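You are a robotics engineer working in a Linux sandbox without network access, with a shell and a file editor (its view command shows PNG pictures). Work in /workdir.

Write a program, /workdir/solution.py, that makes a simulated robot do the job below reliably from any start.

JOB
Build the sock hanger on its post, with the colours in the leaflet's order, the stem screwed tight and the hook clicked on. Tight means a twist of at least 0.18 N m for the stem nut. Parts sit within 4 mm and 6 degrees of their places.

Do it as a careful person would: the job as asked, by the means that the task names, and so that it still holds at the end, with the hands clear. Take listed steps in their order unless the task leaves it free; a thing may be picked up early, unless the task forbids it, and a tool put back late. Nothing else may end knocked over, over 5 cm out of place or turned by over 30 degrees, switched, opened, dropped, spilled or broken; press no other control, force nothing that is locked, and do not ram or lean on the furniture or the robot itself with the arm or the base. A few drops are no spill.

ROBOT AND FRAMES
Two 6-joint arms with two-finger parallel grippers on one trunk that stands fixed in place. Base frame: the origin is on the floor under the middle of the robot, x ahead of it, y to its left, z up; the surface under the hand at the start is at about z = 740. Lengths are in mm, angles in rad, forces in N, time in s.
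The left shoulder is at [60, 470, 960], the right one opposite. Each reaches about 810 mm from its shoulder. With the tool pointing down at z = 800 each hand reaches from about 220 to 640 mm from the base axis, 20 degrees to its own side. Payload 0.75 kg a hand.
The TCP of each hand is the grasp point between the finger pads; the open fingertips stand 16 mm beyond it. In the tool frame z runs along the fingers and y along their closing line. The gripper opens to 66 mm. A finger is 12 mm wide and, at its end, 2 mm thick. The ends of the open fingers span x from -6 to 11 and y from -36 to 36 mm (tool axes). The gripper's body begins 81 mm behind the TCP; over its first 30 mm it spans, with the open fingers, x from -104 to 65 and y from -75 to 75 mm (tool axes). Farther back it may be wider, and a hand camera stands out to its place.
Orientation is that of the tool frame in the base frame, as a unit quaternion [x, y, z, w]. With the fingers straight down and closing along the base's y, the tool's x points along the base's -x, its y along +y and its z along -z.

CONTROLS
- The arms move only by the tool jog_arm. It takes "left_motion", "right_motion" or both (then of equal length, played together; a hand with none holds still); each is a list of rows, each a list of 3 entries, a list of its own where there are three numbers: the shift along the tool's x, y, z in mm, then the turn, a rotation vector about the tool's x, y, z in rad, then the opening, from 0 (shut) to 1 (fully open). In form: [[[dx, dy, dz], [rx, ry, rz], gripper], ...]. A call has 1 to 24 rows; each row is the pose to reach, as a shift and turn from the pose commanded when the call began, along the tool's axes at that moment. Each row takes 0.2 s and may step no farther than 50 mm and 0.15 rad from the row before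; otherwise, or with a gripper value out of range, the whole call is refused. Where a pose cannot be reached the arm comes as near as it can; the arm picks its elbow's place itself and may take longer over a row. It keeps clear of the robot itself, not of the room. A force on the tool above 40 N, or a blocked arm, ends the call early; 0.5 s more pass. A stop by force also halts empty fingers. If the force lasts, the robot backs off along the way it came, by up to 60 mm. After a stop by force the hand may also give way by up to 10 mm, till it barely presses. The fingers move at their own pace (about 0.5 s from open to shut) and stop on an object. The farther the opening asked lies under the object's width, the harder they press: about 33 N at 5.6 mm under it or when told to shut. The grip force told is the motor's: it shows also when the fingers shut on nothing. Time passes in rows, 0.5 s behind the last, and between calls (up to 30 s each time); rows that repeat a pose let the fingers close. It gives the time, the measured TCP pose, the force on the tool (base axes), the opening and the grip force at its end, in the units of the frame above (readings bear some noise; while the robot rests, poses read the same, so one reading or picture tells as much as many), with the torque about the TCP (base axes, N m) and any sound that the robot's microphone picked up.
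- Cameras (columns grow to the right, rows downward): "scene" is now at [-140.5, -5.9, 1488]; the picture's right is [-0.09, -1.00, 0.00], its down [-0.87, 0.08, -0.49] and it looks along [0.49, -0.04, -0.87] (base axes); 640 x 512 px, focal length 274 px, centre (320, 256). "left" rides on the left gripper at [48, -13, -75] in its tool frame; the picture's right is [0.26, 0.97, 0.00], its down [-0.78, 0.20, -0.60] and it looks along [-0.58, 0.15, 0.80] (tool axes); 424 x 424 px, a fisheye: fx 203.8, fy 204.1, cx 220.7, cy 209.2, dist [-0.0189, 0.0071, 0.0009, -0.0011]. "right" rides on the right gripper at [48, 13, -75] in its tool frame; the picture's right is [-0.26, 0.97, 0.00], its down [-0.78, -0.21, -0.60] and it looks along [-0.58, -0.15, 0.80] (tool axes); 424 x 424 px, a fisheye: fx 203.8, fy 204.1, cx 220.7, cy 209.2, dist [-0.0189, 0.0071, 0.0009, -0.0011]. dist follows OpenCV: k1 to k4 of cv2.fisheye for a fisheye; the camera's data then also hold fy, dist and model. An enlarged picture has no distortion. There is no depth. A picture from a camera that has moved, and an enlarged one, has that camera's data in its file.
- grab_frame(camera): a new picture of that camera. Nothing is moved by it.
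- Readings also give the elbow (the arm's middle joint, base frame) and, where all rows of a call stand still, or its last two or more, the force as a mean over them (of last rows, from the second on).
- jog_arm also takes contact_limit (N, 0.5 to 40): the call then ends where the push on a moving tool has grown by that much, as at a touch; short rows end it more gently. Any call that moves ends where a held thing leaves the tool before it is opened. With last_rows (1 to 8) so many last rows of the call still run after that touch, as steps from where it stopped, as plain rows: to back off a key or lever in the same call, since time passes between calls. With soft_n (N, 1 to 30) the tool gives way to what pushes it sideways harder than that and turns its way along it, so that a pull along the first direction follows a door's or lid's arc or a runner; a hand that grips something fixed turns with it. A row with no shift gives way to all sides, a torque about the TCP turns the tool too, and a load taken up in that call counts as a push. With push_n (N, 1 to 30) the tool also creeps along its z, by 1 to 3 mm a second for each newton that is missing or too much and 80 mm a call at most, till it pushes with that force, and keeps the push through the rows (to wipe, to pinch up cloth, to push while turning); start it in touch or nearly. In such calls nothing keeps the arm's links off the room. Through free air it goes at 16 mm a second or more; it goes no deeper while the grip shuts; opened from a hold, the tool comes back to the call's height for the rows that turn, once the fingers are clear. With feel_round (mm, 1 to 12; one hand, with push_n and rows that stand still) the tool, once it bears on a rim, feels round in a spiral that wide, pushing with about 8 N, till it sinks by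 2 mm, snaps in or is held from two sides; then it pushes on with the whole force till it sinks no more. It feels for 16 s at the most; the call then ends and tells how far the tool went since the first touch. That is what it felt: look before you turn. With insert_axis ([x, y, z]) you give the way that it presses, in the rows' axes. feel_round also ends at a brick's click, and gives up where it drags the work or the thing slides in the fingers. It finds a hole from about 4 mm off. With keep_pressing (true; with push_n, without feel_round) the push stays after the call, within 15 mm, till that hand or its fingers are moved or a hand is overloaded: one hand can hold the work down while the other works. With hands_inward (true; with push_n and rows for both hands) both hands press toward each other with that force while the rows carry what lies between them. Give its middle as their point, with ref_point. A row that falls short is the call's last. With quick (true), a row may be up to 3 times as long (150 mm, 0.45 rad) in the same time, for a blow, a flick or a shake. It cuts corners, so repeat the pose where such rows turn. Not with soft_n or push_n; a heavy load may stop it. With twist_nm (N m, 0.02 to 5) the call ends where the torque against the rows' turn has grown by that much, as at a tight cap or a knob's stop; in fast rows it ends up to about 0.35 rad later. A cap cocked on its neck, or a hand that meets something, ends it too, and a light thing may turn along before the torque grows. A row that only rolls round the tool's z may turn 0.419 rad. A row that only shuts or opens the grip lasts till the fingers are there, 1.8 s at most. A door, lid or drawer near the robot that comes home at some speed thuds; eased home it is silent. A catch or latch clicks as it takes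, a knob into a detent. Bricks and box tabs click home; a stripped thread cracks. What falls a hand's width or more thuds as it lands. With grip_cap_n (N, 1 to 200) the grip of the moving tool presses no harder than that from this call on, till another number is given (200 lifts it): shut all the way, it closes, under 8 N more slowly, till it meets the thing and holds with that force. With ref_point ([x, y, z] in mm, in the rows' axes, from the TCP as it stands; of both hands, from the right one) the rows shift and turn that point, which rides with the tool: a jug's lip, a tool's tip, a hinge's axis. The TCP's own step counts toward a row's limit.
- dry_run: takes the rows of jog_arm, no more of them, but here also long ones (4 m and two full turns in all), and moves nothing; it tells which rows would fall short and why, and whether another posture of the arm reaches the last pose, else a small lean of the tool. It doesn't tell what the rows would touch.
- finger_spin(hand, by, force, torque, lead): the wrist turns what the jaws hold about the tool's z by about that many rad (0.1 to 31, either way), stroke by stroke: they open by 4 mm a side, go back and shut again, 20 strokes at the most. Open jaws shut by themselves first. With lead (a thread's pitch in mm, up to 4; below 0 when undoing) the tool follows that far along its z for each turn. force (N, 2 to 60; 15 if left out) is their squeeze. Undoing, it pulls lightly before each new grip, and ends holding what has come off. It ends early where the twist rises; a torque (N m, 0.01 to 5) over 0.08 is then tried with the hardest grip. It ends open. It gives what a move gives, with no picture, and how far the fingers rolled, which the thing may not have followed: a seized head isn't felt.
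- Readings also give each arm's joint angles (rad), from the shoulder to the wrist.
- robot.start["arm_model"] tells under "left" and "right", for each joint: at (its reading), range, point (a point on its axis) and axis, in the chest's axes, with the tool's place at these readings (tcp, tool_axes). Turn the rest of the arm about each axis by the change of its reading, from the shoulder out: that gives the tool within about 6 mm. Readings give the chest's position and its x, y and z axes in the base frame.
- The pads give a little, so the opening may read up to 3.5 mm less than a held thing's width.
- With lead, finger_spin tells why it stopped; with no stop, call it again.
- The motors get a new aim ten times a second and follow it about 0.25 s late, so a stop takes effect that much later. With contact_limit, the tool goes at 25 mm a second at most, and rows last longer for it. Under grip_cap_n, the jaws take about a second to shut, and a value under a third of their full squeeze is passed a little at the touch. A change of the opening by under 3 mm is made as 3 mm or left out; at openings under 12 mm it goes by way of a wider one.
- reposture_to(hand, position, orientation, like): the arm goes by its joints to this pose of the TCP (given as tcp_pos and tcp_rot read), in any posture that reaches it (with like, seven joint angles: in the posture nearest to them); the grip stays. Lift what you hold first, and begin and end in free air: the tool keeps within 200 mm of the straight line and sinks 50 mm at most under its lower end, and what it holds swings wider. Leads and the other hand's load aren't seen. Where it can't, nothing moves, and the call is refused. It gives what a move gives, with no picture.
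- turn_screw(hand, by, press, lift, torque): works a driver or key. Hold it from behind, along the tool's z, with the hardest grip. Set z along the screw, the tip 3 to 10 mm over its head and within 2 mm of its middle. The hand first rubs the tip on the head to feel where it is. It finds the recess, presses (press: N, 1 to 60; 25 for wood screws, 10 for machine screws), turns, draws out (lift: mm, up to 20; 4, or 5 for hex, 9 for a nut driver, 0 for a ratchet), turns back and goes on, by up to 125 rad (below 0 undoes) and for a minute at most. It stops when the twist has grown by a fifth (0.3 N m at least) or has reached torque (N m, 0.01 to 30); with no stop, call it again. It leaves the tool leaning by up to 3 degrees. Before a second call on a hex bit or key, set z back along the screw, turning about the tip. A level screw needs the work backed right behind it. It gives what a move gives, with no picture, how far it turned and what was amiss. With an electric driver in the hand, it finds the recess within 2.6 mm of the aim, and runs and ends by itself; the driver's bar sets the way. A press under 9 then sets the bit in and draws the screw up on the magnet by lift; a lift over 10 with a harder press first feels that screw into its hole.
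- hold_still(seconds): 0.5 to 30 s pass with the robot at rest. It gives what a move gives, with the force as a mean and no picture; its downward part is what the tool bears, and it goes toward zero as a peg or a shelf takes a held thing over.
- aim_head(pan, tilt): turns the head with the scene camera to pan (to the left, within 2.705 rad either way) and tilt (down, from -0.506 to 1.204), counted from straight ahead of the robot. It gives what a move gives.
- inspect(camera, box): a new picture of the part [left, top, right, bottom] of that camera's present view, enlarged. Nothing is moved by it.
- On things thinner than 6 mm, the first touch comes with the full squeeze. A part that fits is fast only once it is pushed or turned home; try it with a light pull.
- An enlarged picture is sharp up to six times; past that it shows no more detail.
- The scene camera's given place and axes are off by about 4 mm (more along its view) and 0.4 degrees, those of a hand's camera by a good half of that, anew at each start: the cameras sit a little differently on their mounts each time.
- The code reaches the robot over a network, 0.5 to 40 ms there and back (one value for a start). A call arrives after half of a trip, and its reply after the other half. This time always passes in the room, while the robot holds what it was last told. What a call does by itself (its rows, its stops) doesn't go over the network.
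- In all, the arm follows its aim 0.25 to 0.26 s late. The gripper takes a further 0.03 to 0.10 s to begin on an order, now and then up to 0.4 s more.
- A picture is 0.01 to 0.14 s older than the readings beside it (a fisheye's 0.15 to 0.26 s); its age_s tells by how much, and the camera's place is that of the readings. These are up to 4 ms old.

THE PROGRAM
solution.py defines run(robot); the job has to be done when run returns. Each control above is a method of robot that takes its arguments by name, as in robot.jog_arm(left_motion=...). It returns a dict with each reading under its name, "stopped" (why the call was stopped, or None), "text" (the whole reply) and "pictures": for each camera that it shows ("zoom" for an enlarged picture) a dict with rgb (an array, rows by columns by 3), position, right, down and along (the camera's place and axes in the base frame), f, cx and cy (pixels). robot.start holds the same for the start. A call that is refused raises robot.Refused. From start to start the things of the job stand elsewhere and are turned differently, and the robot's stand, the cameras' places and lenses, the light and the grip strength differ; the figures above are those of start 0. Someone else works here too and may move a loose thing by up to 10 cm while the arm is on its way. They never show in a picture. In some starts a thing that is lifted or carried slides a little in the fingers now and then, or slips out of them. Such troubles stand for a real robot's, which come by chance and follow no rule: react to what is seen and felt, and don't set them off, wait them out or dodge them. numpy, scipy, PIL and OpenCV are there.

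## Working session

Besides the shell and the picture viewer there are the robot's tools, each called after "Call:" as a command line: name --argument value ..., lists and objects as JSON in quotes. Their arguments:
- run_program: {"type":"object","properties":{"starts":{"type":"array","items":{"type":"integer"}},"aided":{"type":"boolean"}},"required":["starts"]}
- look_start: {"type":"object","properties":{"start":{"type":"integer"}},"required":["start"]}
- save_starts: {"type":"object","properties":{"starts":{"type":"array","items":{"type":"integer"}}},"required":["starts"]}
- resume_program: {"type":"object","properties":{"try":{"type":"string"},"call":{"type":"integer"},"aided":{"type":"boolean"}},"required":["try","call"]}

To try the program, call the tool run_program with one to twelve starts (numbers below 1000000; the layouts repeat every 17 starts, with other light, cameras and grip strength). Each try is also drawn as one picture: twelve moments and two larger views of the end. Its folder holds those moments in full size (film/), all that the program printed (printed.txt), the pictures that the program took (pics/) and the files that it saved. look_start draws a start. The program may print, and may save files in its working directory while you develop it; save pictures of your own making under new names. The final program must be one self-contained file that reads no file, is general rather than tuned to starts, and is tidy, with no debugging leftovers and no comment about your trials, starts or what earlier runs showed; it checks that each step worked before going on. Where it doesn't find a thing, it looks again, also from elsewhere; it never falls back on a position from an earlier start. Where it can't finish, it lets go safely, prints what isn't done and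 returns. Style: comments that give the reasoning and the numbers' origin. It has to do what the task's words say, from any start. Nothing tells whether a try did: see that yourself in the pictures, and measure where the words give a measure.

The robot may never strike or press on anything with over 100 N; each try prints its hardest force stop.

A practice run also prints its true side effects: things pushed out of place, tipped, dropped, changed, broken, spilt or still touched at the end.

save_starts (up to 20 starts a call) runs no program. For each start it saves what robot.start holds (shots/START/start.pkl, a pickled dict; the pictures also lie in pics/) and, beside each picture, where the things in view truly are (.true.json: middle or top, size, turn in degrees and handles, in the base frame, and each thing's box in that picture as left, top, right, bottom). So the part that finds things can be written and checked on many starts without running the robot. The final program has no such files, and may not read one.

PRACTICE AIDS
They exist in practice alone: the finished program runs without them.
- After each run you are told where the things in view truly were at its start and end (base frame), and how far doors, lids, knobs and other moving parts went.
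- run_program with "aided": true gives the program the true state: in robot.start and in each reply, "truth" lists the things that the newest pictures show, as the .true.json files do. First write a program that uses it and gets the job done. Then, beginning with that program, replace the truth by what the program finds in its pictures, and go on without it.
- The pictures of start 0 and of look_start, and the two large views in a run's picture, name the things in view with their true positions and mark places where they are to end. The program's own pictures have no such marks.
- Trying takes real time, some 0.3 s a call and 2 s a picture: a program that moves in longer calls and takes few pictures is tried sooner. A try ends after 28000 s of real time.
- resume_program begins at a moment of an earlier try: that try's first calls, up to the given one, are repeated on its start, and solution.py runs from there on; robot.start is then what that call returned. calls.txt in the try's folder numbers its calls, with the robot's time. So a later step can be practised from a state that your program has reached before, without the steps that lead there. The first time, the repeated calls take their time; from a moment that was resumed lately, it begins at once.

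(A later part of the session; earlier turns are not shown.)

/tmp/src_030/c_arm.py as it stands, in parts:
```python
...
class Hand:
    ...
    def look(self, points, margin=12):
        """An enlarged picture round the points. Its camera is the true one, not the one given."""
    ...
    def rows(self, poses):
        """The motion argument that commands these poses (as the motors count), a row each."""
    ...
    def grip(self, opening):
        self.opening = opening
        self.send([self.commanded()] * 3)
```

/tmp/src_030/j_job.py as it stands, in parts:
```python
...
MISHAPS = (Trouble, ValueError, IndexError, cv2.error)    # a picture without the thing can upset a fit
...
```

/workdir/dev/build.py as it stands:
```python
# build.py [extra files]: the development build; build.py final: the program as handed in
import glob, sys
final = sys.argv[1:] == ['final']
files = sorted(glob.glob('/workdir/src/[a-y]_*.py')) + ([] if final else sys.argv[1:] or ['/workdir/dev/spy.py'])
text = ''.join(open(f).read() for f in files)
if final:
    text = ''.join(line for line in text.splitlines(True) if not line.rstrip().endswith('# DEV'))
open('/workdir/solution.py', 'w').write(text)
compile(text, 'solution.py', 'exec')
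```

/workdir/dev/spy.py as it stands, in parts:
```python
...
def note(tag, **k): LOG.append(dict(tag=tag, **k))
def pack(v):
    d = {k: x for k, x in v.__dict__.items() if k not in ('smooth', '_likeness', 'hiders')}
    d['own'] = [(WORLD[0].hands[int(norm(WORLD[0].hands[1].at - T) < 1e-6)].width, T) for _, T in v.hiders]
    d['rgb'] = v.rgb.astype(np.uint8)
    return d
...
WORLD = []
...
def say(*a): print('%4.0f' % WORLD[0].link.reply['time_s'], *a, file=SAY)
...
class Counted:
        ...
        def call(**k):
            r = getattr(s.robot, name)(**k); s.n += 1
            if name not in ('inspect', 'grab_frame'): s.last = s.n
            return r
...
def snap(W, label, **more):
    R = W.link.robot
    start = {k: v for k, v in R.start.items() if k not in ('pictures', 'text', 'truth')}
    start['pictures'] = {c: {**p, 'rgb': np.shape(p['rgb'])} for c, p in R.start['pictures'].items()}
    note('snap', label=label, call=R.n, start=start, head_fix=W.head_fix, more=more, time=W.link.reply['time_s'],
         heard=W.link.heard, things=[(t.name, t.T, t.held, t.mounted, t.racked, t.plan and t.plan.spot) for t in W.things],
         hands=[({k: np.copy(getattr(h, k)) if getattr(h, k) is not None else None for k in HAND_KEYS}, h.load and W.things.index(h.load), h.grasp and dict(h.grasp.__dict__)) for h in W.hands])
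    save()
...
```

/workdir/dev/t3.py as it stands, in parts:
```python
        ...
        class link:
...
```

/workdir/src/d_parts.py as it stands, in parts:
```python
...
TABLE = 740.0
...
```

```bash
cd /workdir && cat src/f_survey.py; sed -n 90,145p src/d_parts.py
```

```text
# ---------------------------------------------------------------------------
# Finding the things from the head, reading the leaflet, calibrating the arms
# ---------------------------------------------------------------------------

WORK_AREA = ((200, 860), (-640, 640))     # as far as the hands can reach
FOUND = 0.5                               # true fits score 0.6 to 0.8, false ones under 0.45
FAINT = 0.36                              # white on white scores from 0.4, and 0.2 where it is lost


def head_views(world):
    """Enlarged pictures from the head that cover the work area."""
    for hand in world.hands:
        world.park(hand)
    return [world.look(list(itertools.product((240, 800), (y - 240, y + 240), (TABLE, 830))), 0)
            for y in (-350, 0, 350)]


def overviews(world):
    """Sets of pictures of the table: from the head, then from each free hand over its own side."""
    yield head_views(world)
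    for hand, (x, y) in itertools.product(world.hands, ((300, 420), (480, 420), (300, 200), (450, 230))):
        spot = np.array([x + 70, -y * hand.side, TABLE])
        T = tool_at([x, spot[1], 1000], heading(spot - shoulder(hand.side)), 20 * DEG)
        if hand.load is None and hand.room(T) > 0.05:
            world.go(hand, T)
            yield [hand.look(spot + list(itertools.product((-130, 130), (-150, 150), [0])), 0)]
            world.park(hand)


def sighting(world, thing, views):
    """The pose at which these views show a thing; None if they do not.

    What is known hides it, but for the racks and their other colours: those may have gone with it.
    """
    known = [other for other in world.things[1:] if (other is not thing or thing.mounted) and other.T is not None]
    hiders = [(other.shape, other.T) for other in known
              if other.shape is thing.shape or not (other.racked and thing.racked)]
    # It can be neither where its twin is nor under the leaflet, though much there looks like it.
    taken = [(other.shape, other.T) for other in known if other.shape in (thing.shape, LEAFLET)]
    area = np.array(WORK_AREA)
    if world.post.T is not None:
        area[1] = np.clip(area[1], *world.post.T[1, 3] + np.array([-1, 1]) * (TABLE_SIDE - 15))
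    for fit in search(thing.shape, thing.rests, views, hiders + [hand.gripper for hand in world.hands], area,
                      RACK if thing.racked else None):
        if fit.score > FOUND and clearance(apply(fit.T, thing.shape.skin)[None], 0, taken)[0] > -3:
            return fit.T
    return None


def find(world, thing, *view_sets):
    """Look for a thing all over the table: in the views at hand, then in new ones from elsewhere."""
    for views in itertools.chain(view_sets, overviews(world)):
        T = sighting(world, thing, views)
        if T is not None:
            return world.move(thing, T)
    thing.T = None
    raise Trouble(f"the {thing.name} is not in sight")


def find_leaflet(world, hub):
    """The leaflet is the big white sheet behind the hub. Returns its pose and a close picture."""
    whole = View(world.link.ask("grab_frame", camera="scene")["pictures"]["scene"])
    sheet = np.array(list(itertools.product(np.arange(-30, 330, 24), np.arange(-240, 241, 24), [0])))
    on = (np.abs(sheet[:, 0] - 150) < 150) & (np.abs(sheet[:, 1]) < 212)
    feet = np.array(list(itertools.product(np.arange(170, 500, 8), np.arange(-300, 301, 8), [0])))
    feet = feet + [*hub[:2, 3], TABLE]
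    white = sample(whole.likeness("white"), whole.project(feet[:, None] + apply(LEAFLET_LEAN, sheet)))
    T = shift(*feet[np.argmax(white[:, on].mean(1) - white[:, ~on].mean(1))]) @ LEAFLET_LEAN
    view = world.look(apply(T, LEAFLET.corners), 10)
    fit = refine(LEAFLET, T, spread([10, 10, 4], [1, 2, 6]), [view], sigmas=(16, 8, 4, 2, 1.2))
    if fit.score < FOUND:
        raise Trouble("the leaflet is not in sight")
    return fit.T, view


def read_leaflet(view, T):
    """The colours in the order of the steps, each with the heading of its two sockets.

    Steps 2 to 5 each show their part in the panel's corner; the view from above shows the star,
    its top being the side away from the robot. The places are in mm on the sheet.
    """
    def colours(patches):
        tints = []
        for patch in patches:
            L = np.log(sample(view.rgb, view.project(apply(T, patch))[None])[0] + 6)
            chroma = L[:, ::2] - L[:, 1:2]
            tint = chroma - np.median(chroma, 0)          # against the paper round the print
            tints.append(unit(np.linalg.norm(tint, axis=1) @ tint))
        match = np.array(tints) @ unit([CHROMA[colour][1] for colour in COLOURS]).T
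        order = max(itertools.permutations(range(4)), key=lambda order: match[range(4), order].sum())
        if match[range(4), order].min() < 0.6:
            raise Trouble("the leaflet's colours cannot be made out")
        return [COLOURS[k] for k in order]

    square = np.array(list(itertools.product(np.arange(-7, 7.1, 0.7), np.arange(-9, 9.1, 0.7), [0])))
    steps = colours([square + place for place in ((260, 9, 0), (260, -92, 0), (260, -193, 0), (173, 111, 0))])
    ray = np.array(list(itertools.product(np.r_[-33:-13, 14:34], np.arange(-4.5, 4.6, 0.5), [0])))
    star = colours([apply(shift(44, -101) @ rot_z(k * 45 * DEG), ray) for k in range(4)])
    return [(colour, star.index(colour) * 45 * DEG) for colour in steps]


def fit_errors(hands, seen_from, hub):
    """The arms' errors and the hub's place that make all sightings of the hub agree."""
    def errors(x, hand):
        return x[3:].reshape(2, -1)[hands.index(hand)] * ERROR_SIZES

    def hub_at(x):
        return shift(*x[:2]) @ hub @ rot_z(x[2] * DEG)

    def misses(x):
        # A sighting is good to about 0.4 mm and 0.2 degrees.
        return np.concatenate([x[3:], x[:3] / 20] + [
            gap(hub_at(x), hand.true_camera(q, given, errors(x, hand)) @ seen) / np.repeat([0.4, 0.2 * DEG], 3)
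            for hand, q, given, seen in seen_from])

    start = np.concatenate([np.zeros(3)] + [hand.errors / ERROR_SIZES for hand in hands])
    x = least_squares(misses, start, loss="soft_l1").x
    for hand in hands:
        hand.errors = errors(x, hand)
    return hub_at(x)


def seat_camera(hand):
    """Where the hand's camera sees its own fingertips tells how it sits on its mount."""
    tips = fingertip_shape(hand.width)
    view = hand.look(apply(hand.at, tips.corners), 8)
    view.hiders = []
    fit = locate(tips, hand.at, spread(2.5, 0.1), [view], reach=8)
    note('tips', view=pack(view), T=fit.T); say('tips', hand.name, '%.2f' % fit.score, fmt(gap(np.eye(4), inv(hand.at) @ fit.T)))  # DEV
    if fit.score > FOUND:
        hand.seat[:3] = (hand.at - fit.T)[:3, 3] @ view.camera[:3, :3]


def calibrate(world, hub):
    """Each hand looks at the hub from several sides. Returns the hub's pose as both agree on it."""
    seen_from = []
    for hand in world.hands:
        towards, count = heading(hub[:3, 3] - shoulder(hand.side)), 0
        for turn, lean, back, up in ((0, 20, 90, 85), (45, 30, 60, 80), (-45, 30, 60, 80), (0, 35, 50, 75),
                                     (0, 5, 130, 70), (25, 15, 180, 95), (-20, 20, 110, 90), (0, 10, 170, 110)):
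            way = towards + turn * DEG * hand.side
            T = tool_at(hub[:3, 3] - polar(back, way, -up), way, lean * DEG)
            if count == 5 or hand.room(T) < 0.05:
                continue
            if not hand.seat.any():
                seat_camera(hand)
            world.go(hand, T)
            view = hand.look(apply(hub, HUB.corners), 12 if count else 35)
            fit = locate(HUB, hub, spread(15, 5), [view], [], 15 if count else 45, 2 if count else 5)
            note('cal', view=pack(view), T=fit.T); say('cal', hand.name, '%.2f' % fit.score, fmt(gap(hub, fit.T)))  # DEV
            if fit.score > FOUND:
                count += 1
                seen_from.append((hand, view.joints, view.given, inv(view.camera) @ fit.T))
                hub = fit_errors(world.hands, seen_from, hub)
        if count < 3:
            raise Trouble(f"the {hand.name} hand's camera does not find the hub")
        world.park(hand)
    return hub


def survey(world):
    """Find all things and calibrate the arms. Returns the leaflet's colours with their headings."""
    world.head_fix = np.eye(4)
    for thing in world.things[1:]:
        thing.T = None
    views = head_views(world)
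    find(world, world.hub, views)
    world.post.T = world.hub.T
    world.leaflet.T, close = find_leaflet(world, world.hub.T)
    colours = read_leaflet(close, world.leaflet.T)
    for thing in (*world.parts, world.board):
        world.move(thing, sighting(world, thing, views))
    # The head's camera sits a little off, and all that it saw is off alike.
    hub = calibrate(world, world.hub.T)
    world.head_fix = shift(*(hub - world.hub.T)[:3, 3])
    for thing in world.things[1:]:
        if thing.T is not None:
            thing.T = hub if thing.shape in (HUB, POST) else world.head_fix @ thing.T
    for thing in world.parts:
        if thing.T is None:
            find(world, thing)
    return colours
    for a, b in zip(wire, wire[1:]):
        along = unit(b - a)
        hook.cylinder(WIRE_RADIUS, 0, norm(b - a), pose(np.c_[np.cross(EY, along), EY, along], a), "s")
    return hook


@functools.lru_cache(None)
def gripper_shape(width):
    """Fingers, rail, wrist and both cameras in the tool frame, as the other hand's camera shows them."""
    gripper = Shape("white", halo=1.5)
    levels = ((16, (-1.4, 8), (0, 2)), (-55, (-30, 26), (6.8, 28)), (-75, (-30, 26), (6.8, 35)))
    for s in (1, -1):
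        gripper.solid([(x, s * (width / 2 + y), z) for z, xs, ys in levels for x in xs for y in ys])
    gripper.box((-24, 24), (-77, 77), (-104, -77), edges="")
    gripper.box((-42, 30), (-40, 40), (-200, -77), edges="")
    gripper.box((-112, -42), (-24, 24), (-142, -90), edges="")
    return gripper.box((30, 64), (-25, 25), (-100, -78), edges="")


def fingertip_shape(width):
    """The last 25 mm of both fingers, exactly enough to tell how the hand's own camera sits."""
    tips = Shape("black", 0.8)
    for s in (1, -1):
        end, root = ([(x, s * (width / 2 + y), z) for x in xs for y in ys[::int(np.sign(x))]]
                     for z, xs, ys in ((15.5, (-1.4, 8), (0, 2)), (-9.5, (-10.1, 12.3), (2.4, 15))))
        for k in range(4):
            tips.line(end[k - 1], end[k]).line(end[k], root[k])
        tips.solid(end + root)
    return tips


HUB, POST, RACK, BOARD = hub_shape(), post_shape(), rack_shape(), board_shape()
DISC, NUT, HOOK = disc_shape(), nut_shape(), hook_shape()
LEAFLET, LEAFLET_LEAN = leaflet_shape(), rot_y(-60 * DEG)
# The table's top, the black platform and the arms' feet on it.
FURNITURE = Shape("wood").box((-500, 1200), (-900, 900), (500, TABLE), edges="")
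FURNITURE.box((-500, 175), (-900, 900), (TABLE, 835), edges="")
FURNITURE.box((-40, 140), (395, 545), (835, 1000), edges="").box((-40, 140), (-545, -395), (835, 1000), edges="")
# The robot keeps a fingertip some 75 mm from the middle of its other wrist, hence the wide end.
FOREARM_SHAPE = Shape("white").box((-45, 45), (-45, 45), (-40, FOREARM), edges="")
FOREARM_SHAPE.cylinder(58, FOREARM - 55, FOREARM + 55, edges="")
ARMS = {colour: arm_shape(colour) for colour in COLOURS}
# Against the light, a bar's top face loses its colour even when seen from 30 degrees above.
GLARING_ARMS = {colour: arm_shape(colour, 0.5) for colour in COLOURS}

# The ways each part can lie: a pose, and the turns about the vertical that make a difference.
ALL_ROUND = np.arange(0, 360, 10) * DEG
HUB_RESTS = [(shift(z=HUB_LEVEL), [0.0])]
RACK_LEVEL, DROOP = 809.5, 2 * DEG            # in a rack an arm droops, and points away from the robot
RACK_RESTS = [(shift(z=RACK_LEVEL) @ rot_y(DROOP), np.arange(-75, 76, 5) * DEG)]
# On the table an arm stands on its pegs or lies on either side.
LOOSE_ARM_RESTS = [(shift(z=TABLE + z) @ rot_x(roll * DEG), np.arange(0, 360, 6) * DEG)
                   for z, roll in ((58, 0), (8, 90), (8, -90))]
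BOARD_RESTS = [(shift(z=TABLE), np.arange(0, 180, 6) * DEG)]
DISC_RESTS = [(shift(z=TABLE), [0.0])]
NUT_RESTS = [(shift(z=TABLE + NUT_RADIUS) @ rot_y(90 * DEG), ALL_ROUND)]
```

```bash
cd /workdir && cat > dev/inject.py <<'EOF'

# ---- practice only: let each part fall once while it is carried ----
import random
RNG = random.Random()
real_pick, real_send, real_regroup, real_persist, real_run = pick, Hand.send, regroup, persist, run
def pick(world, thing, planner):
    if not hasattr(thing, 'fuse'): thing.fuse = RNG.randint(12, 40)
    real_pick(world, thing, planner)
def send(hand, poses, **o):
    t = hand.load
    if t is None or getattr(t, 'fuse', None) is None or t.mounted or hand.opening > 0: return real_send(hand, poses, **o)
    if t.fuse >= min(len(poses), 20):
        if t.fuse >= len(poses): t.fuse -= len(poses); return real_send(hand, poses, **o)
        t.fuse -= 20; return real_send(hand, poses[:20], **o) or send(hand, poses[20:], **o)
    k, t.fuse = t.fuse, None
    chunk = list(poses[:k + 3]); chunk += [chunk[-1]] * (k + 3 - len(chunk)); rows = hand.rows(np.array(chunk))
    for row in rows[hand.name + '_motion'][k:]: row[2] = min(1, (hand.width + 14) / 66)
    hand.link.call('jog_arm', **rows); hand.command = chunk[-1]; hand.grip(0); hand.grip(0)
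    say('DROP', t.name, (hand.at @ t.held)[:3, 3].round(), hand.width); WORLD[0].dropped = t
    return 'the held thing left the tool'
Hand.send = send
def regroup(world, keep=True):
    real_regroup(world, keep)
    if getattr(world, 'dropped', None):
        t, world.dropped = world.dropped, None
        note('drop', name=t.name, view=pack(world.look(list(itertools.product((260, 720), (-430, 430), (TABLE, 830))), 0)))
        snap(world, 'dropped')
def persist(world, step, *a):
    try: return real_persist(world, step, *a)
    except MISHAPS as trouble:
        if step is not mount and step is not clear_away: raise
        say('LOST', a[0].name, trouble); real_regroup(world, False)
def run(robot):
    RNG.seed(str(robot.start['left_tcp_pos'])); real_run(robot)
EOF
python3 dev/build.py dev/spy.py dev/inject.py
```

```text
(no output)
```

Call:
run_program --starts '[340,341,343,346]'

```text
start 340: the program ran to its end; ended at 3297 s after 2247 calls; force stops 0; side effects: sd hub tipped; picture: runs/038_start340/film.png
truly, at the start (base frame, mm): blue peg arm middle [375.0, 234.0, 785.0], turned -5.0 degrees; green peg arm middle [382.0, -327.0, 785.0], turned -5.0 degrees; yellow peg arm middle [382.0, 322.0, 785.0], turned -5.0 degrees; pink peg arm middle [375.0, -414.0, 785.0], turned -5.0 degrees; blue peg arm middle [386.0, -283.0, 785.0], turned -5.0 degrees; green peg arm middle [379.0, 278.0, 785.0], turned -5.0 degrees; yellow peg arm middle [378.0, -371.0, 785.0], turned -5.0 degrees; pink peg arm middle [372.0, 191.0, 785.0], turned -5.0 degrees; locking disc middle [576.0, 58.0, 749.0], turned -144.0 degrees; stem nut middle [301.0, -145.0, 754.0], turned 4.0 degrees; swivel hook middle [652.0, -120.0, 747.0], turned -64.0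 degrees; eight-sided hub middle [430.0, 0.0, 831.0], turned -90.0 degrees; arm rack middle [352.0, 258.0, 774.0], turned -95.0 degrees; arm rack middle [355.0, -346.0, 774.0], turned -95.0 degrees; peg board middle [515.0, -310.0, 751.0], turned -90.0 degrees
truly, at the end (base frame, mm): blue peg arm middle [482.0, 247.0, 778.0], turned -162.0 degrees; green peg arm middle [523.0, -3.0, 746.0], turned -85.0 degrees; yellow peg arm middle [338.0, 432.0, 746.0], turned 8.0 degrees; pink peg arm middle [615.0, 418.0, 776.0], turned 31.0 degrees; blue peg arm middle [666.0, 307.0, 778.0], turned 18.0 degrees; green peg arm middle [367.0, 118.0, 746.0], turned 176.0 degrees; yellow peg arm middle [626.0, 180.0, 746.0], turned -114.0 degrees; pink peg arm middle [459.0, 92.0, 779.0], turned 68.0 degrees; locking disc middle [617.0, -7.0, 749.0], turned -144.0 degrees; stem nut middle [288.0, -556.0, 754.0], turned -180.0 degrees; swivel hook middle [502.0, 44.0, 750.0], turned 44.0 degrees; arm rack middle [356.0, -344.0, 774.0], turned -95.0 degrees; arm rack middle [353.0, 259.0, 774.0], turned -94.0 degrees; peg board middle [515.0, -310.0, 751.0], turned -90.0 degrees; eight-sided hub middle [584.0, 248.0, 781.0], turned 18.0 degrees
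.
Trying again, since no hand can get at the green peg arm.
Trying again, since no hand can get at the green peg arm.
Trying again, since the left arm was stopped: stopped in row 5 (left hand): the held thing left the tool; the commanded pose is now the measured one.
Trying again, since the yellow peg arm could not be gripped.
Trying again, since the yellow peg arm could not be gripped.
Trying again, since the yellow peg arm could not be gripped.
Trying again, since the yellow peg arm could not be gripped.
Trying again, since the right arm was stopped: the held thing left the tool.
Trying again, since the yellow peg arm has slid in the fingers.
Trying again, since the cameras do not find the yellow peg arm over its seat.
Trying again, since the cameras do not find the yellow peg arm over its seat.
Trying again, since the cameras do not find the yellow peg arm over its seat.
Trying again, since the cameras do not find the pink peg arm over its seat.
Trying again, since the left arm was stopped: the held thing left the tool.
Trying again, since no hand can get at the pink peg arm.
Trying again, since no hand can get at the pink peg arm.
Trying again, since no hand can get at the pink peg arm.
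Trying again, since the right arm was stopped: the held thing left the tool.
Trying again, since the cameras do not find the pink peg arm over its seat.
Trying again, since the cameras do not find the pink peg arm over its seat.
Trying again, since the cameras do not find the pink peg arm over its seat.
Trying again, since the cameras do not find the pink peg arm over its seat.
Trying again, since no hand can get at the disc.
Trying again, since no hand can get at the disc.
Trying again, since no hand can get at the disc.
Trying again, since no hand can get at the disc.
Trying again, since no hand can get at the disc.
Trying again, since the right arm was stopped: the held thing left the tool.
Trying again, since the cameras do not find the stem nut over its seat.
Trying again, since the cameras do not find the stem nut over its seat.
Trying again, since the cameras do not find the stem nut over its seat.
Trying again, since the cameras do not find the stem nut over its seat.
Trying again, since the right arm was stopped: the held thing left the tool.
Trying again, since the hook has not clicked on.
Trying again, since the hook has not clicked on.
Trying again, since the hook has not clicked on.
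Trying again, since the hook has not clicked on.
The sock hanger is built.

start 341: the program ran to its end; ended at 3472 s after 2293 calls; force stops 0; side effects: none; picture: runs/038_start341/film.png
truly, at the start (base frame, mm): blue peg arm middle [355.0, 268.0, 785.0], turned 0.0 degrees; green peg arm middle [380.0, -337.0, 785.0], turned 31.0 degrees; yellow peg arm middle [354.0, 356.0, 785.0], turned 0.0 degrees; pink peg arm middle [424.0, -413.0, 785.0], turned 31.0 degrees; blue peg arm middle [357.0, -299.0, 785.0], turned 31.0 degrees; green peg arm middle [354.0, 312.0, 785.0], turned 0.0 degrees; yellow peg arm middle [402.0, -375.0, 785.0], turned 31.0 degrees; pink peg arm middle [355.0, 224.0, 785.0], turned 0.0 degrees; locking disc middle [524.0, 317.0, 749.0], turned 51.0 degrees; stem nut middle [318.0, -123.0, 754.0], turned -171.0 degrees; swivel hook middle [553.0, -116.0, 747.0], turned -89.0 degrees; eight-sided hub middle [480.0, 0.0, 831.0], turned -90.0 degrees; arm rack middle [329.0, 290.0, 774.0], turned -90.0 degrees; arm rack middle [369.0, -369.0, 774.0], turned -59.0 degrees
truly, at the end (base frame, mm): blue peg arm middle [624.0, 466.0, 776.0], turned 30.0 degrees; green peg arm middle [352.0, -37.0, 751.0], turned 148.0 degrees; yellow peg arm middle [481.0, -548.0, 772.0], turned -117.0 degrees; pink peg arm middle [412.0, -68.0, 799.0], turned -135.0 degrees; blue peg arm middle [480.0, -96.0, 799.0], turned -90.0 degrees; green peg arm middle [412.0, 68.0, 799.0], turned 135.0 degrees; yellow peg arm middle [396.0, -360.0, 781.0], turned 30.0 degrees; pink peg arm middle [393.0, 90.0, 746.0], turned 84.0 degrees; locking disc middle [480.0, 1.0, 846.0], turned 153.0 degrees; stem nut middle [480.0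, 0.0, 888.0], turned -8.0 degrees; swivel hook middle [480.0, 0.0, 952.0], turned -9.0 degrees; arm rack middle [373.0, -370.0, 774.0], turned -59.0 degrees; arm rack middle [332.0, 288.0, 774.0], turned -91.0 degrees; peg board middle [565.0, -310.0, 751.0], turned -90.0 degrees
Trying again, since the right arm was stopped: the held thing left the tool.
Trying again, since the right arm was stopped: the held thing left the tool.
Trying again, since the left arm was stopped: the held thing left the tool.
Trying again, since the blue peg arm has slid in the fingers.
Trying again, since the cameras do not find the blue peg arm over its seat.
Trying again, since the cameras do not find the blue peg arm over its seat.
Trying again, since the blue peg arm has slid in the fingers.
Trying again, since the right arm was stopped: the held thing left the tool.
Trying again, since the blue peg arm has slid in the fingers.
Trying again, since the left arm was stopped: the held thing left the tool.
Trying again, since the right arm was stopped: the held thing left the tool.
Trying again, since no hand can get at the green peg arm.
Trying again, since no hand can get at the green peg arm.
Trying again, since no hand can get at the green peg arm.
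Trying again, since no hand can get at the green peg arm.
Trying again, since the left arm was stopped: the held thing left the tool.
Trying again, since the left arm was stopped: stopped in row 8 (left hand): the held thing left the tool; the commanded pose is now the measured one.
Trying again, since the yellow peg arm does not go into its place.
Trying again, since the yellow peg arm has slid in the fingers.
Trying again, since the yellow peg arm has slid in the fingers.
Trying again, since the right arm was stopped: the held thing left the tool.
Trying again, since the yellow peg arm could not be gripped.
Trying again, since the yellow peg arm could not be gripped.
Trying again, since the yellow peg arm could not be gripped.
Trying again, since the yellow peg arm could not be gripped.
Trying again, since the left arm was stopped: the held thing left the tool.
Trying again, since no hand can get at the pink peg arm.
Trying again, since no hand can get at the pink peg arm.
Trying again, since no hand can get at the pink peg arm.
Trying again, since no hand can get at the pink peg arm.
Trying again, since the right arm was stopped: the held thing left the tool.
Trying again, since the left arm was stopped: the held thing left the tool.
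The stem nut is down, and tightened with 0.67 N m.
The sock hanger is built.

start 343: the program crashed; ended at 2598 s after 1997 calls; force stops 0; side effects: sd arm5 on the floor; sd lid is still touched; picture: runs/038_start343/film.png
truly, at the start (base frame, mm): blue peg arm middle [510.0, 304.0, 785.0], turned 36.0 degrees; green peg arm middle [474.0, -286.0, 785.0], turned -3.0 degrees; yellow peg arm middle [458.0, 375.0, 785.0], turned 36.0 degrees; pink peg arm middle [470.0, -374.0, 785.0], turned -3.0 degrees; blue peg arm middle [477.0, -242.0, 785.0], turned -3.0 degrees; green peg arm middle [484.0, 339.0, 785.0], turned 36.0 degrees; yellow peg arm middle [472.0, -330.0, 785.0], turned -3.0 degrees; pink peg arm middle [536.0, 268.0, 785.0], turned 36.0 degrees; locking disc middle [386.0, -39.0, 749.0], turned 41.0 degrees; stem nut middle [725.0, -416.0, 754.0], turned 66.0 degrees; swivel hook middle [522.0, -158.0, 747.0], turned -103.0 degrees; arm rack middle [448.0, -306.0, 774.0], turned -93.0 degrees; eight-sided hub middle [530.0, -50.0, 831.0], turned -90.0 degrees; arm rack middle [476.0, 306.0, 774.0], turned -54.0 degrees
truly, at the end (base frame, mm): blue peg arm middle [531.0, 46.0, 799.0], turned 90.0 degrees; green peg arm middle [598.0, -118.0, 799.0], turned -45.0 degrees; yellow peg arm middle [626.0, -51.0, 799.0], turned 0.0 degrees; pink peg arm middle [462.0, -117.0, 799.0], turned -135.0 degrees; blue peg arm middle [562.0, -128.0, 746.0], turned -121.0 degrees; yellow peg arm middle [629.0, 167.0, 772.0], turned 120.0 degrees; pink peg arm middle [599.0, 18.0, 799.0], turned 45.0 degrees; locking disc middle [530.0, -48.0, 891.0], turned 55.0 degrees; swivel hook middle [581.0, -381.0, 747.0], turned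 91.0 degrees; eight-sided hub middle [530.0, -50.0, 831.0], turned -90.0 degrees; leaflet middle [826.0, 16.0, 873.0], turned -88.0 degrees; arm rack middle [449.0, -304.0, 774.0], turned -93.0 degrees; arm rack middle [469.0, 307.0, 774.0], turned -56.0 degrees; peg board middle [686.0, -319.0, 751.0], turned -90.0 degrees
^^^^^^^^^^^^^^^^^^^^^^^^
  File "solution.py", line 2642, in persist
    try: return real_persist(world, step, *a)
                ~~~~~~~~~~~~^^^^^^^^^^^^^^^^^
  File "solution.py", line 2479, in persist
    return step(world, *arguments)
  File "solution.py", line 2496, in mount
    insert(world, hand, seat)
    ~~~~~~^^^^^^^^^^^^^^^^^^^
  File "solution.py", line 2261, in insert
    take_aim(world, hand, seat, way[1])
    ~~~~~~~~^^^^^^^^^^^^^^^^^^^^^^^^^^^
  File "solution.py", line 2184, in take_aim
    if not measure(world, hand, thing, seat, two_sides=turn > 0):
           ~~~~~~~^^^^^^^^^^^^^^^^^^^^^^^^^^^^^^^^^^^^^^^^^^^^^^
  File "solution.py", line 2137, in measure
    score, part, nudges = fit_to_seat(world, hand, thing, seat, views, part)
                          ~~~~~~~~~~~^^^^^^^^^^^^^^^^^^^^^^^^^^^^^^^^^^^^^^^
  File "solution.py", line 2100, in fit_to_seat
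    x, shares, counts, pooled = fit(start, ())
                                ~~~^^^^^^^^^^^
  File "solution.py", line 2095, in fit
    x, shares, counts = max((adjust([(shape, part, PART + held * WORKER)] + references, hiders, views,
                        ~~~^^^^^^^^^^^^^^^^^^^^^^^^^^^^^^^^^^^^^^^^^^^^^^^^^^^^^^^^^^^^^^^^^^^^^^^^^^^
                                    [placed, placed, play, placed], centre, start, (16, 8, 4, 2, 1.2), unseen)
                                    ^^^^^^^^^^^^^^^^^^^^^^^^^^^^^^^^^^^^^^^^^^^^^^^^^^^^^^^^^^^^^^^^^^^^^^^^^^
                             for shape in shapes), key=lambda fit: fit[1][0, 1])
                             ^^^^^^^^^^^^^^^^^^^^^^^^^^^^^^^^^^^^^^^^^^^^^^^^^^^
  File "solution.py", line 2095, in <genexpr>
    x, shares, counts = max((adjust([(shape, part, PART + held * WORKER)] + references, hiders, views,
                             ~~~~~~^^^^^^^^^^^^^^^^^^^^^^^^^^^^^^^^^^^^^^^^^^^^^^^^^^^^^^^^^^^^^^^^^^^
                                    [placed, placed, play, placed], centre, start, (16, 8, 4, 2, 1.2), unseen)
                                    ^^^^^^^^^^^^^^^^^^^^^^^^^^^^^^^^^^^^^^^^^^^^^^^^^^^^^^^^^^^^^^^^^^^^^^^^^^
  File "solution.py", line 461, in adjust
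    things = [(shape, nudged(T, np.subtract(mix, riding) @ x, centre)) for shape, T, mix in bodies + hiders]
                      ~~~~~~^^^^^^^^^^^^^^^^^^^^^^^^^^^^^^^^^^^^^^^^^
  File "solution.py", line 97, in nudged
    return pose(R @ T[:3, :3], centre + R @ (T[:3, 3] - centre) + d[:3])
                    ~^^^^^^^^
TypeError: 'NoneType' object is not subscriptable

start 346: the program ran to its end; ended at 2492 s after 1694 calls; force stops 1, the hardest at 40 N; side effects: none; picture: runs/038_start346/film.png
truly, at the start (base frame, mm): blue peg arm middle [416.0, 215.0, 785.0], turned -6.0 degrees; green peg arm middle [415.0, -342.0, 785.0], turned -5.0 degrees; yellow peg arm middle [425.0, 302.0, 785.0], turned -6.0 degrees; pink peg arm middle [407.0, -430.0, 785.0], turned -5.0 degrees; blue peg arm middle [420.0, -298.0, 785.0], turned -5.0 degrees; green peg arm middle [421.0, 258.0, 785.0], turned -6.0 degrees; yellow peg arm middle [411.0, -386.0, 785.0], turned -5.0 degrees; pink peg arm middle [412.0, 171.0, 785.0], turned -6.0 degrees; locking disc middle [611.0, 243.0, 749.0], turned 113.0 degrees; stem nut middle [484.0, -156.0, 754.0], turned 3.0 degrees; swivel hook middle [609.0, -213.0, 747.0], turned 80.0 degrees; eight-sided hub middle [480.0, 0.0, 831.0], turned -90.0 degrees; arm rack middle [388.0, -361.0, 774.0], turned -95.0 degrees; arm rack middle [393.0, 239.0, 774.0], turned -96.0 degrees
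truly, at the end (base frame, mm): blue peg arm middle [483.0, 96.0, 799.0], turned 88.0 degrees; green peg arm middle [546.0, -70.0, 799.0], turned -47.0 degrees; yellow peg arm middle [576.0, -2.0, 799.0], turned -2.0 degrees; pink peg arm middle [410.0, -66.0, 799.0], turned -137.0 degrees; blue peg arm middle [477.0, -96.0, 799.0], turned -92.0 degrees; green peg arm middle [414.0, 70.0, 799.0], turned 133.0 degrees; yellow peg arm middle [384.0, 3.0, 799.0], turned 178.0 degrees; pink peg arm middle [569.0, 89.0, 752.0], turned 29.0 degrees; locking disc middle [480.0, 0.0, 846.0], turned -119.0 degrees; stem nut middle [480.0, 0.0, 888.0], turned 164.0 degrees; swivel hook middle [480.0, 0.0, 952.0], turned 180.0 degrees; arm rack middle [390.0, -363.0, 774.0], turned -96.0 degrees; arm rack middle [392.0, 242.0, 774.0], turned -92.0 degrees; peg board middle [645.0, -338.0, 751.0], turned -57.0 degrees
Trying again, since the right arm was stopped: the held thing left the tool.
Trying again, since the right arm was stopped: the held thing left the tool.
Trying again, since the left arm was stopped: the held thing left the tool.
Trying again, since the blue peg arm has slid in the fingers.
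Trying again, since the right arm was stopped: the held thing left the tool.
Trying again, since the left arm was stopped: the held thing left the tool.
Trying again, since the right arm was stopped: the held thing left the tool.
Trying again, since the left arm was stopped: the held thing left the tool.
Trying again, since no hand can get at the yellow peg arm.
Trying again, since no hand can get at the yellow peg arm.
Trying again, since no hand can get at the yellow peg arm.
Trying again, since no hand can get at the yellow peg arm.
Trying again, since the right arm was stopped: the held thing left the tool.
Trying again, since the yellow peg arm has slid in the fingers.
Trying again, since the right hand is hemmed in.
Trying again, since the right arm was stopped: the held thing left the tool.
Trying again, since no hand can get at the pink peg arm.
Trying again, since no hand can get at the pink peg arm.
Trying again, since no hand can get at the pink peg arm.
Trying again, since no hand can get at the pink peg arm.
Trying again, since the right arm was stopped: the held thing left the tool.
Trying again, since the pink peg arm cannot be taken so that it can be mounted.
Trying again, since the left arm was stopped: the held thing left the tool.
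Trying again, since the right arm was stopped: stopped in row 22 (right hand): the force on the tool passed its limit at 40 N (the readings are from after the stop); the commanded pose is now the measured one.
The stem nut is down, and tightened with 0.34 N m.
The sock hanger is built.
```

```bash
cd /workdir && for s in 340 341 343 346; do echo "== $s"; grep -E "DROP|TROUBLE|LOST|seated.*True" runs/038_start$s/say.txt | grep -v "left the tool" | awk '{k=$2" "$3" "$4" "$5" "$6" "$7" "$8; if (k!=p) print substr($0,1,95); p=k}' | sed 's/True.*/ok/' ; done
```

```text
== 340
  79 TROUBLE no hand can get at the disc 
 186 DROP blue peg arm [431.  30. 848.] 0.0
 296   seated blue peg arm ok
 317 DROP blue peg arm [ 364. -223.  854.] 0.0
 429   seated blue peg arm ok
 461 DROP green peg arm [410.  25. 886.] 0.0
 474 TROUBLE no hand can get at the green peg arm 
 522 LOST green peg arm no hand can get at the green peg arm
 552 DROP green peg arm [450. -19. 886.] 0.0
 604 TROUBLE no hand can get at the green peg arm 
 641 LOST green peg arm no hand can get at the green peg arm
 754 TROUBLE the yellow peg arm could not be gripped 
1092 LOST yellow peg arm the yellow peg arm could not be gripped
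1130 DROP yellow peg arm [402.   0. 853.] 0.0
1246 TROUBLE the yellow peg arm has slid in the fingers 
1466 TROUBLE the cameras do not find the yellow peg arm over its seat 
1754 LOST yellow peg arm the cameras do not find the yellow peg arm over its seat
1843 TROUBLE the cameras do not find the pink peg arm over its seat 
1854 DROP pink peg arm [450.  24. 881.] 0.0
1869 TROUBLE no hand can get at the pink peg arm 
1906 LOST pink peg arm no hand can get at the pink peg arm
1940 DROP pink peg arm [ 432. -158.  913.] 0.0
2032 TROUBLE the cameras do not find the pink peg arm over its seat 
2348 LOST pink peg arm the cameras do not find the pink peg arm over its seat
2381 TROUBLE no hand can get at the disc 
2445 LOST disc no hand can get at the disc
2473 DROP stem nut [ 644. -506.  777.] 0.0
2531 TROUBLE the cameras do not find the stem nut over its seat 
2753 LOST stem nut the cameras do not find the stem nut over its seat
2816 DROP hook [ 503. -576.  779.] 0.0
2981 TROUBLE the hook has not clicked on 
3279 LOST hook the hook has not clicked on
== 341
 103 DROP stem nut [ 650. -540.  779.] 0.0
 147 DROP hook [ 548. -427.  818.] 0.0
 188 DROP blue peg arm [447.  93. 882.] 0.0
 262 TROUBLE the blue peg arm has slid in the fingers 
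 517 TROUBLE the cameras do not find the blue peg arm over its seat 
 660 TROUBLE the blue peg arm has slid in the fingers 
 671 TROUBLE the other hand cannot take the blue peg arm 
 671 LOST blue peg arm the other hand cannot take the blue peg arm
 736 DROP blue peg arm [481. -32. 848.] 10.9
 764 TROUBLE the blue peg arm has slid in the fingers 
 874   seated blue peg arm ok
 911 DROP green peg arm [454.  24. 857.] 0.0
1070   seated green peg arm ok
1103 DROP green peg arm [ 418.   64. 1002.] 0.0
1120 TROUBLE no hand can get at the green peg arm 
1170 LOST green peg arm no hand can get at the green peg arm
1203 DROP yellow peg arm [427. 215. 873.] 0.0
1706 TROUBLE the yellow peg arm does not go into its place 
1848 TROUBLE the yellow peg arm has slid in the fingers 
1954 TROUBLE the other hand cannot take the yellow peg arm 
1954 LOST yellow peg arm the other hand cannot take the yellow peg arm
1999 DROP yellow peg arm [ 371. -381.  901.] 0.0
2088 TROUBLE the yellow peg arm could not be gripped 
2445 LOST yellow peg arm the yellow peg arm could not be gripped
2486 DROP pink peg arm [ 391.  -49. 1023.] 0.0
2545 TROUBLE no hand can get at the pink peg arm 
2594 LOST pink peg arm no hand can get at the pink peg arm
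2628 DROP pink peg arm [ 483. -108.  897.] 0.0
2763   seated pink peg arm ok
2808 DROP disc [490. 145. 821.] 0.0
2938   seated disc ok
3319   seated stem nut ok
3462   seated hook ok
== 343
  89 DROP disc [ 488. -248.  846.] 0.0
 154 DROP hook [ 512. -512.  848.] 0.0
 229 DROP blue peg arm [523. -78. 858.] 0.0
 322 TROUBLE the blue peg arm could not be gripped 
 669 LOST blue peg arm the blue peg arm could not be gripped
 705 DROP blue peg arm [450. 267. 813.] 10.9
 726 TROUBLE the blue peg arm has slid in the fingers 
 825   seated blue peg arm ok
 872 DROP green peg arm [545. -72. 860.] 0.0
1032 TROUBLE the green peg arm cannot be taken so that it can be mounted 
1128   seated green peg arm ok
1153 DROP green peg arm [500. -29. 948.] 0.0
1227 TROUBLE the green peg arm is not in sight 
1486 LOST green peg arm the green peg arm is not in sight
1518 DROP yellow peg arm [ 482. -184.  874.] 0.0
1550 TROUBLE the right hand is hemmed in 
1739 TROUBLE the yellow peg arm cannot be taken so that it can be mounted 
1925 TROUBLE no hand can get at the yellow peg arm 
1940 LOST yellow peg arm no hand can get at the yellow peg arm
1991 DROP yellow peg arm [480. -51. 927.] 0.0
2123 TROUBLE the cameras do not find the yellow peg arm over its seat 
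2309   seated yellow peg arm ok
2361 DROP pink peg arm [446.  18. 910.] 0.0
2459   seated pink peg arm ok
2484 DROP pink peg arm [501. -73. 858.] 0.0
2566   seated pink peg arm ok
== 346
  92 DROP stem nut [ 529. -261.  779.] 0.0
 162 DROP hook [ 559. -461.  787.] 0.0
 249 DROP blue peg arm [471.  32. 835.] 11.3
 274 TROUBLE the blue peg arm has slid in the fingers 
 367   seated blue peg arm ok
 395 DROP blue peg arm [ 450. -133.  849.] 0.0
 503   seated blue peg arm ok
 535 DROP green peg arm [449.  21. 916.] 0.0
 666   seated green peg arm ok
 699 DROP green peg arm [487.  12. 959.] 0.0
 826   seated green peg arm ok
 861 DROP yellow peg arm [499.   1. 858.] 0.7
 876 TROUBLE no hand can get at the yellow peg arm 
 927 LOST yellow peg arm no hand can get at the yellow peg arm
 960 DROP yellow peg arm [ 450. -220.  901.] 0.0
1071 TROUBLE the yellow peg arm has slid in the fingers 
1216 TROUBLE the right hand is hemmed in 
1268   seated yellow peg arm ok
1334 DROP pink peg arm [494.  22. 849.] 0.0
1351 TROUBLE no hand can get at the pink peg arm 
1401 LOST pink peg arm no hand can get at the pink peg arm
1434 DROP pink peg arm [ 408. -367.  852.] 0.0
1639 TROUBLE the pink peg arm cannot be taken so that it can be mounted 
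1770   seated pink peg arm ok
1805 DROP disc [581. 150. 838.] 0.0
1885   seated disc ok
1922   seated disc ok
1956   seated disc ok
1982 TROUBLE the right arm was stopped: stopped in row 22 (right hand): the force on the tool p
2030   seated disc ok
2064   seated disc ok
2094   seated disc ok
2420   seated stem nut ok
2482   seated hook ok
```

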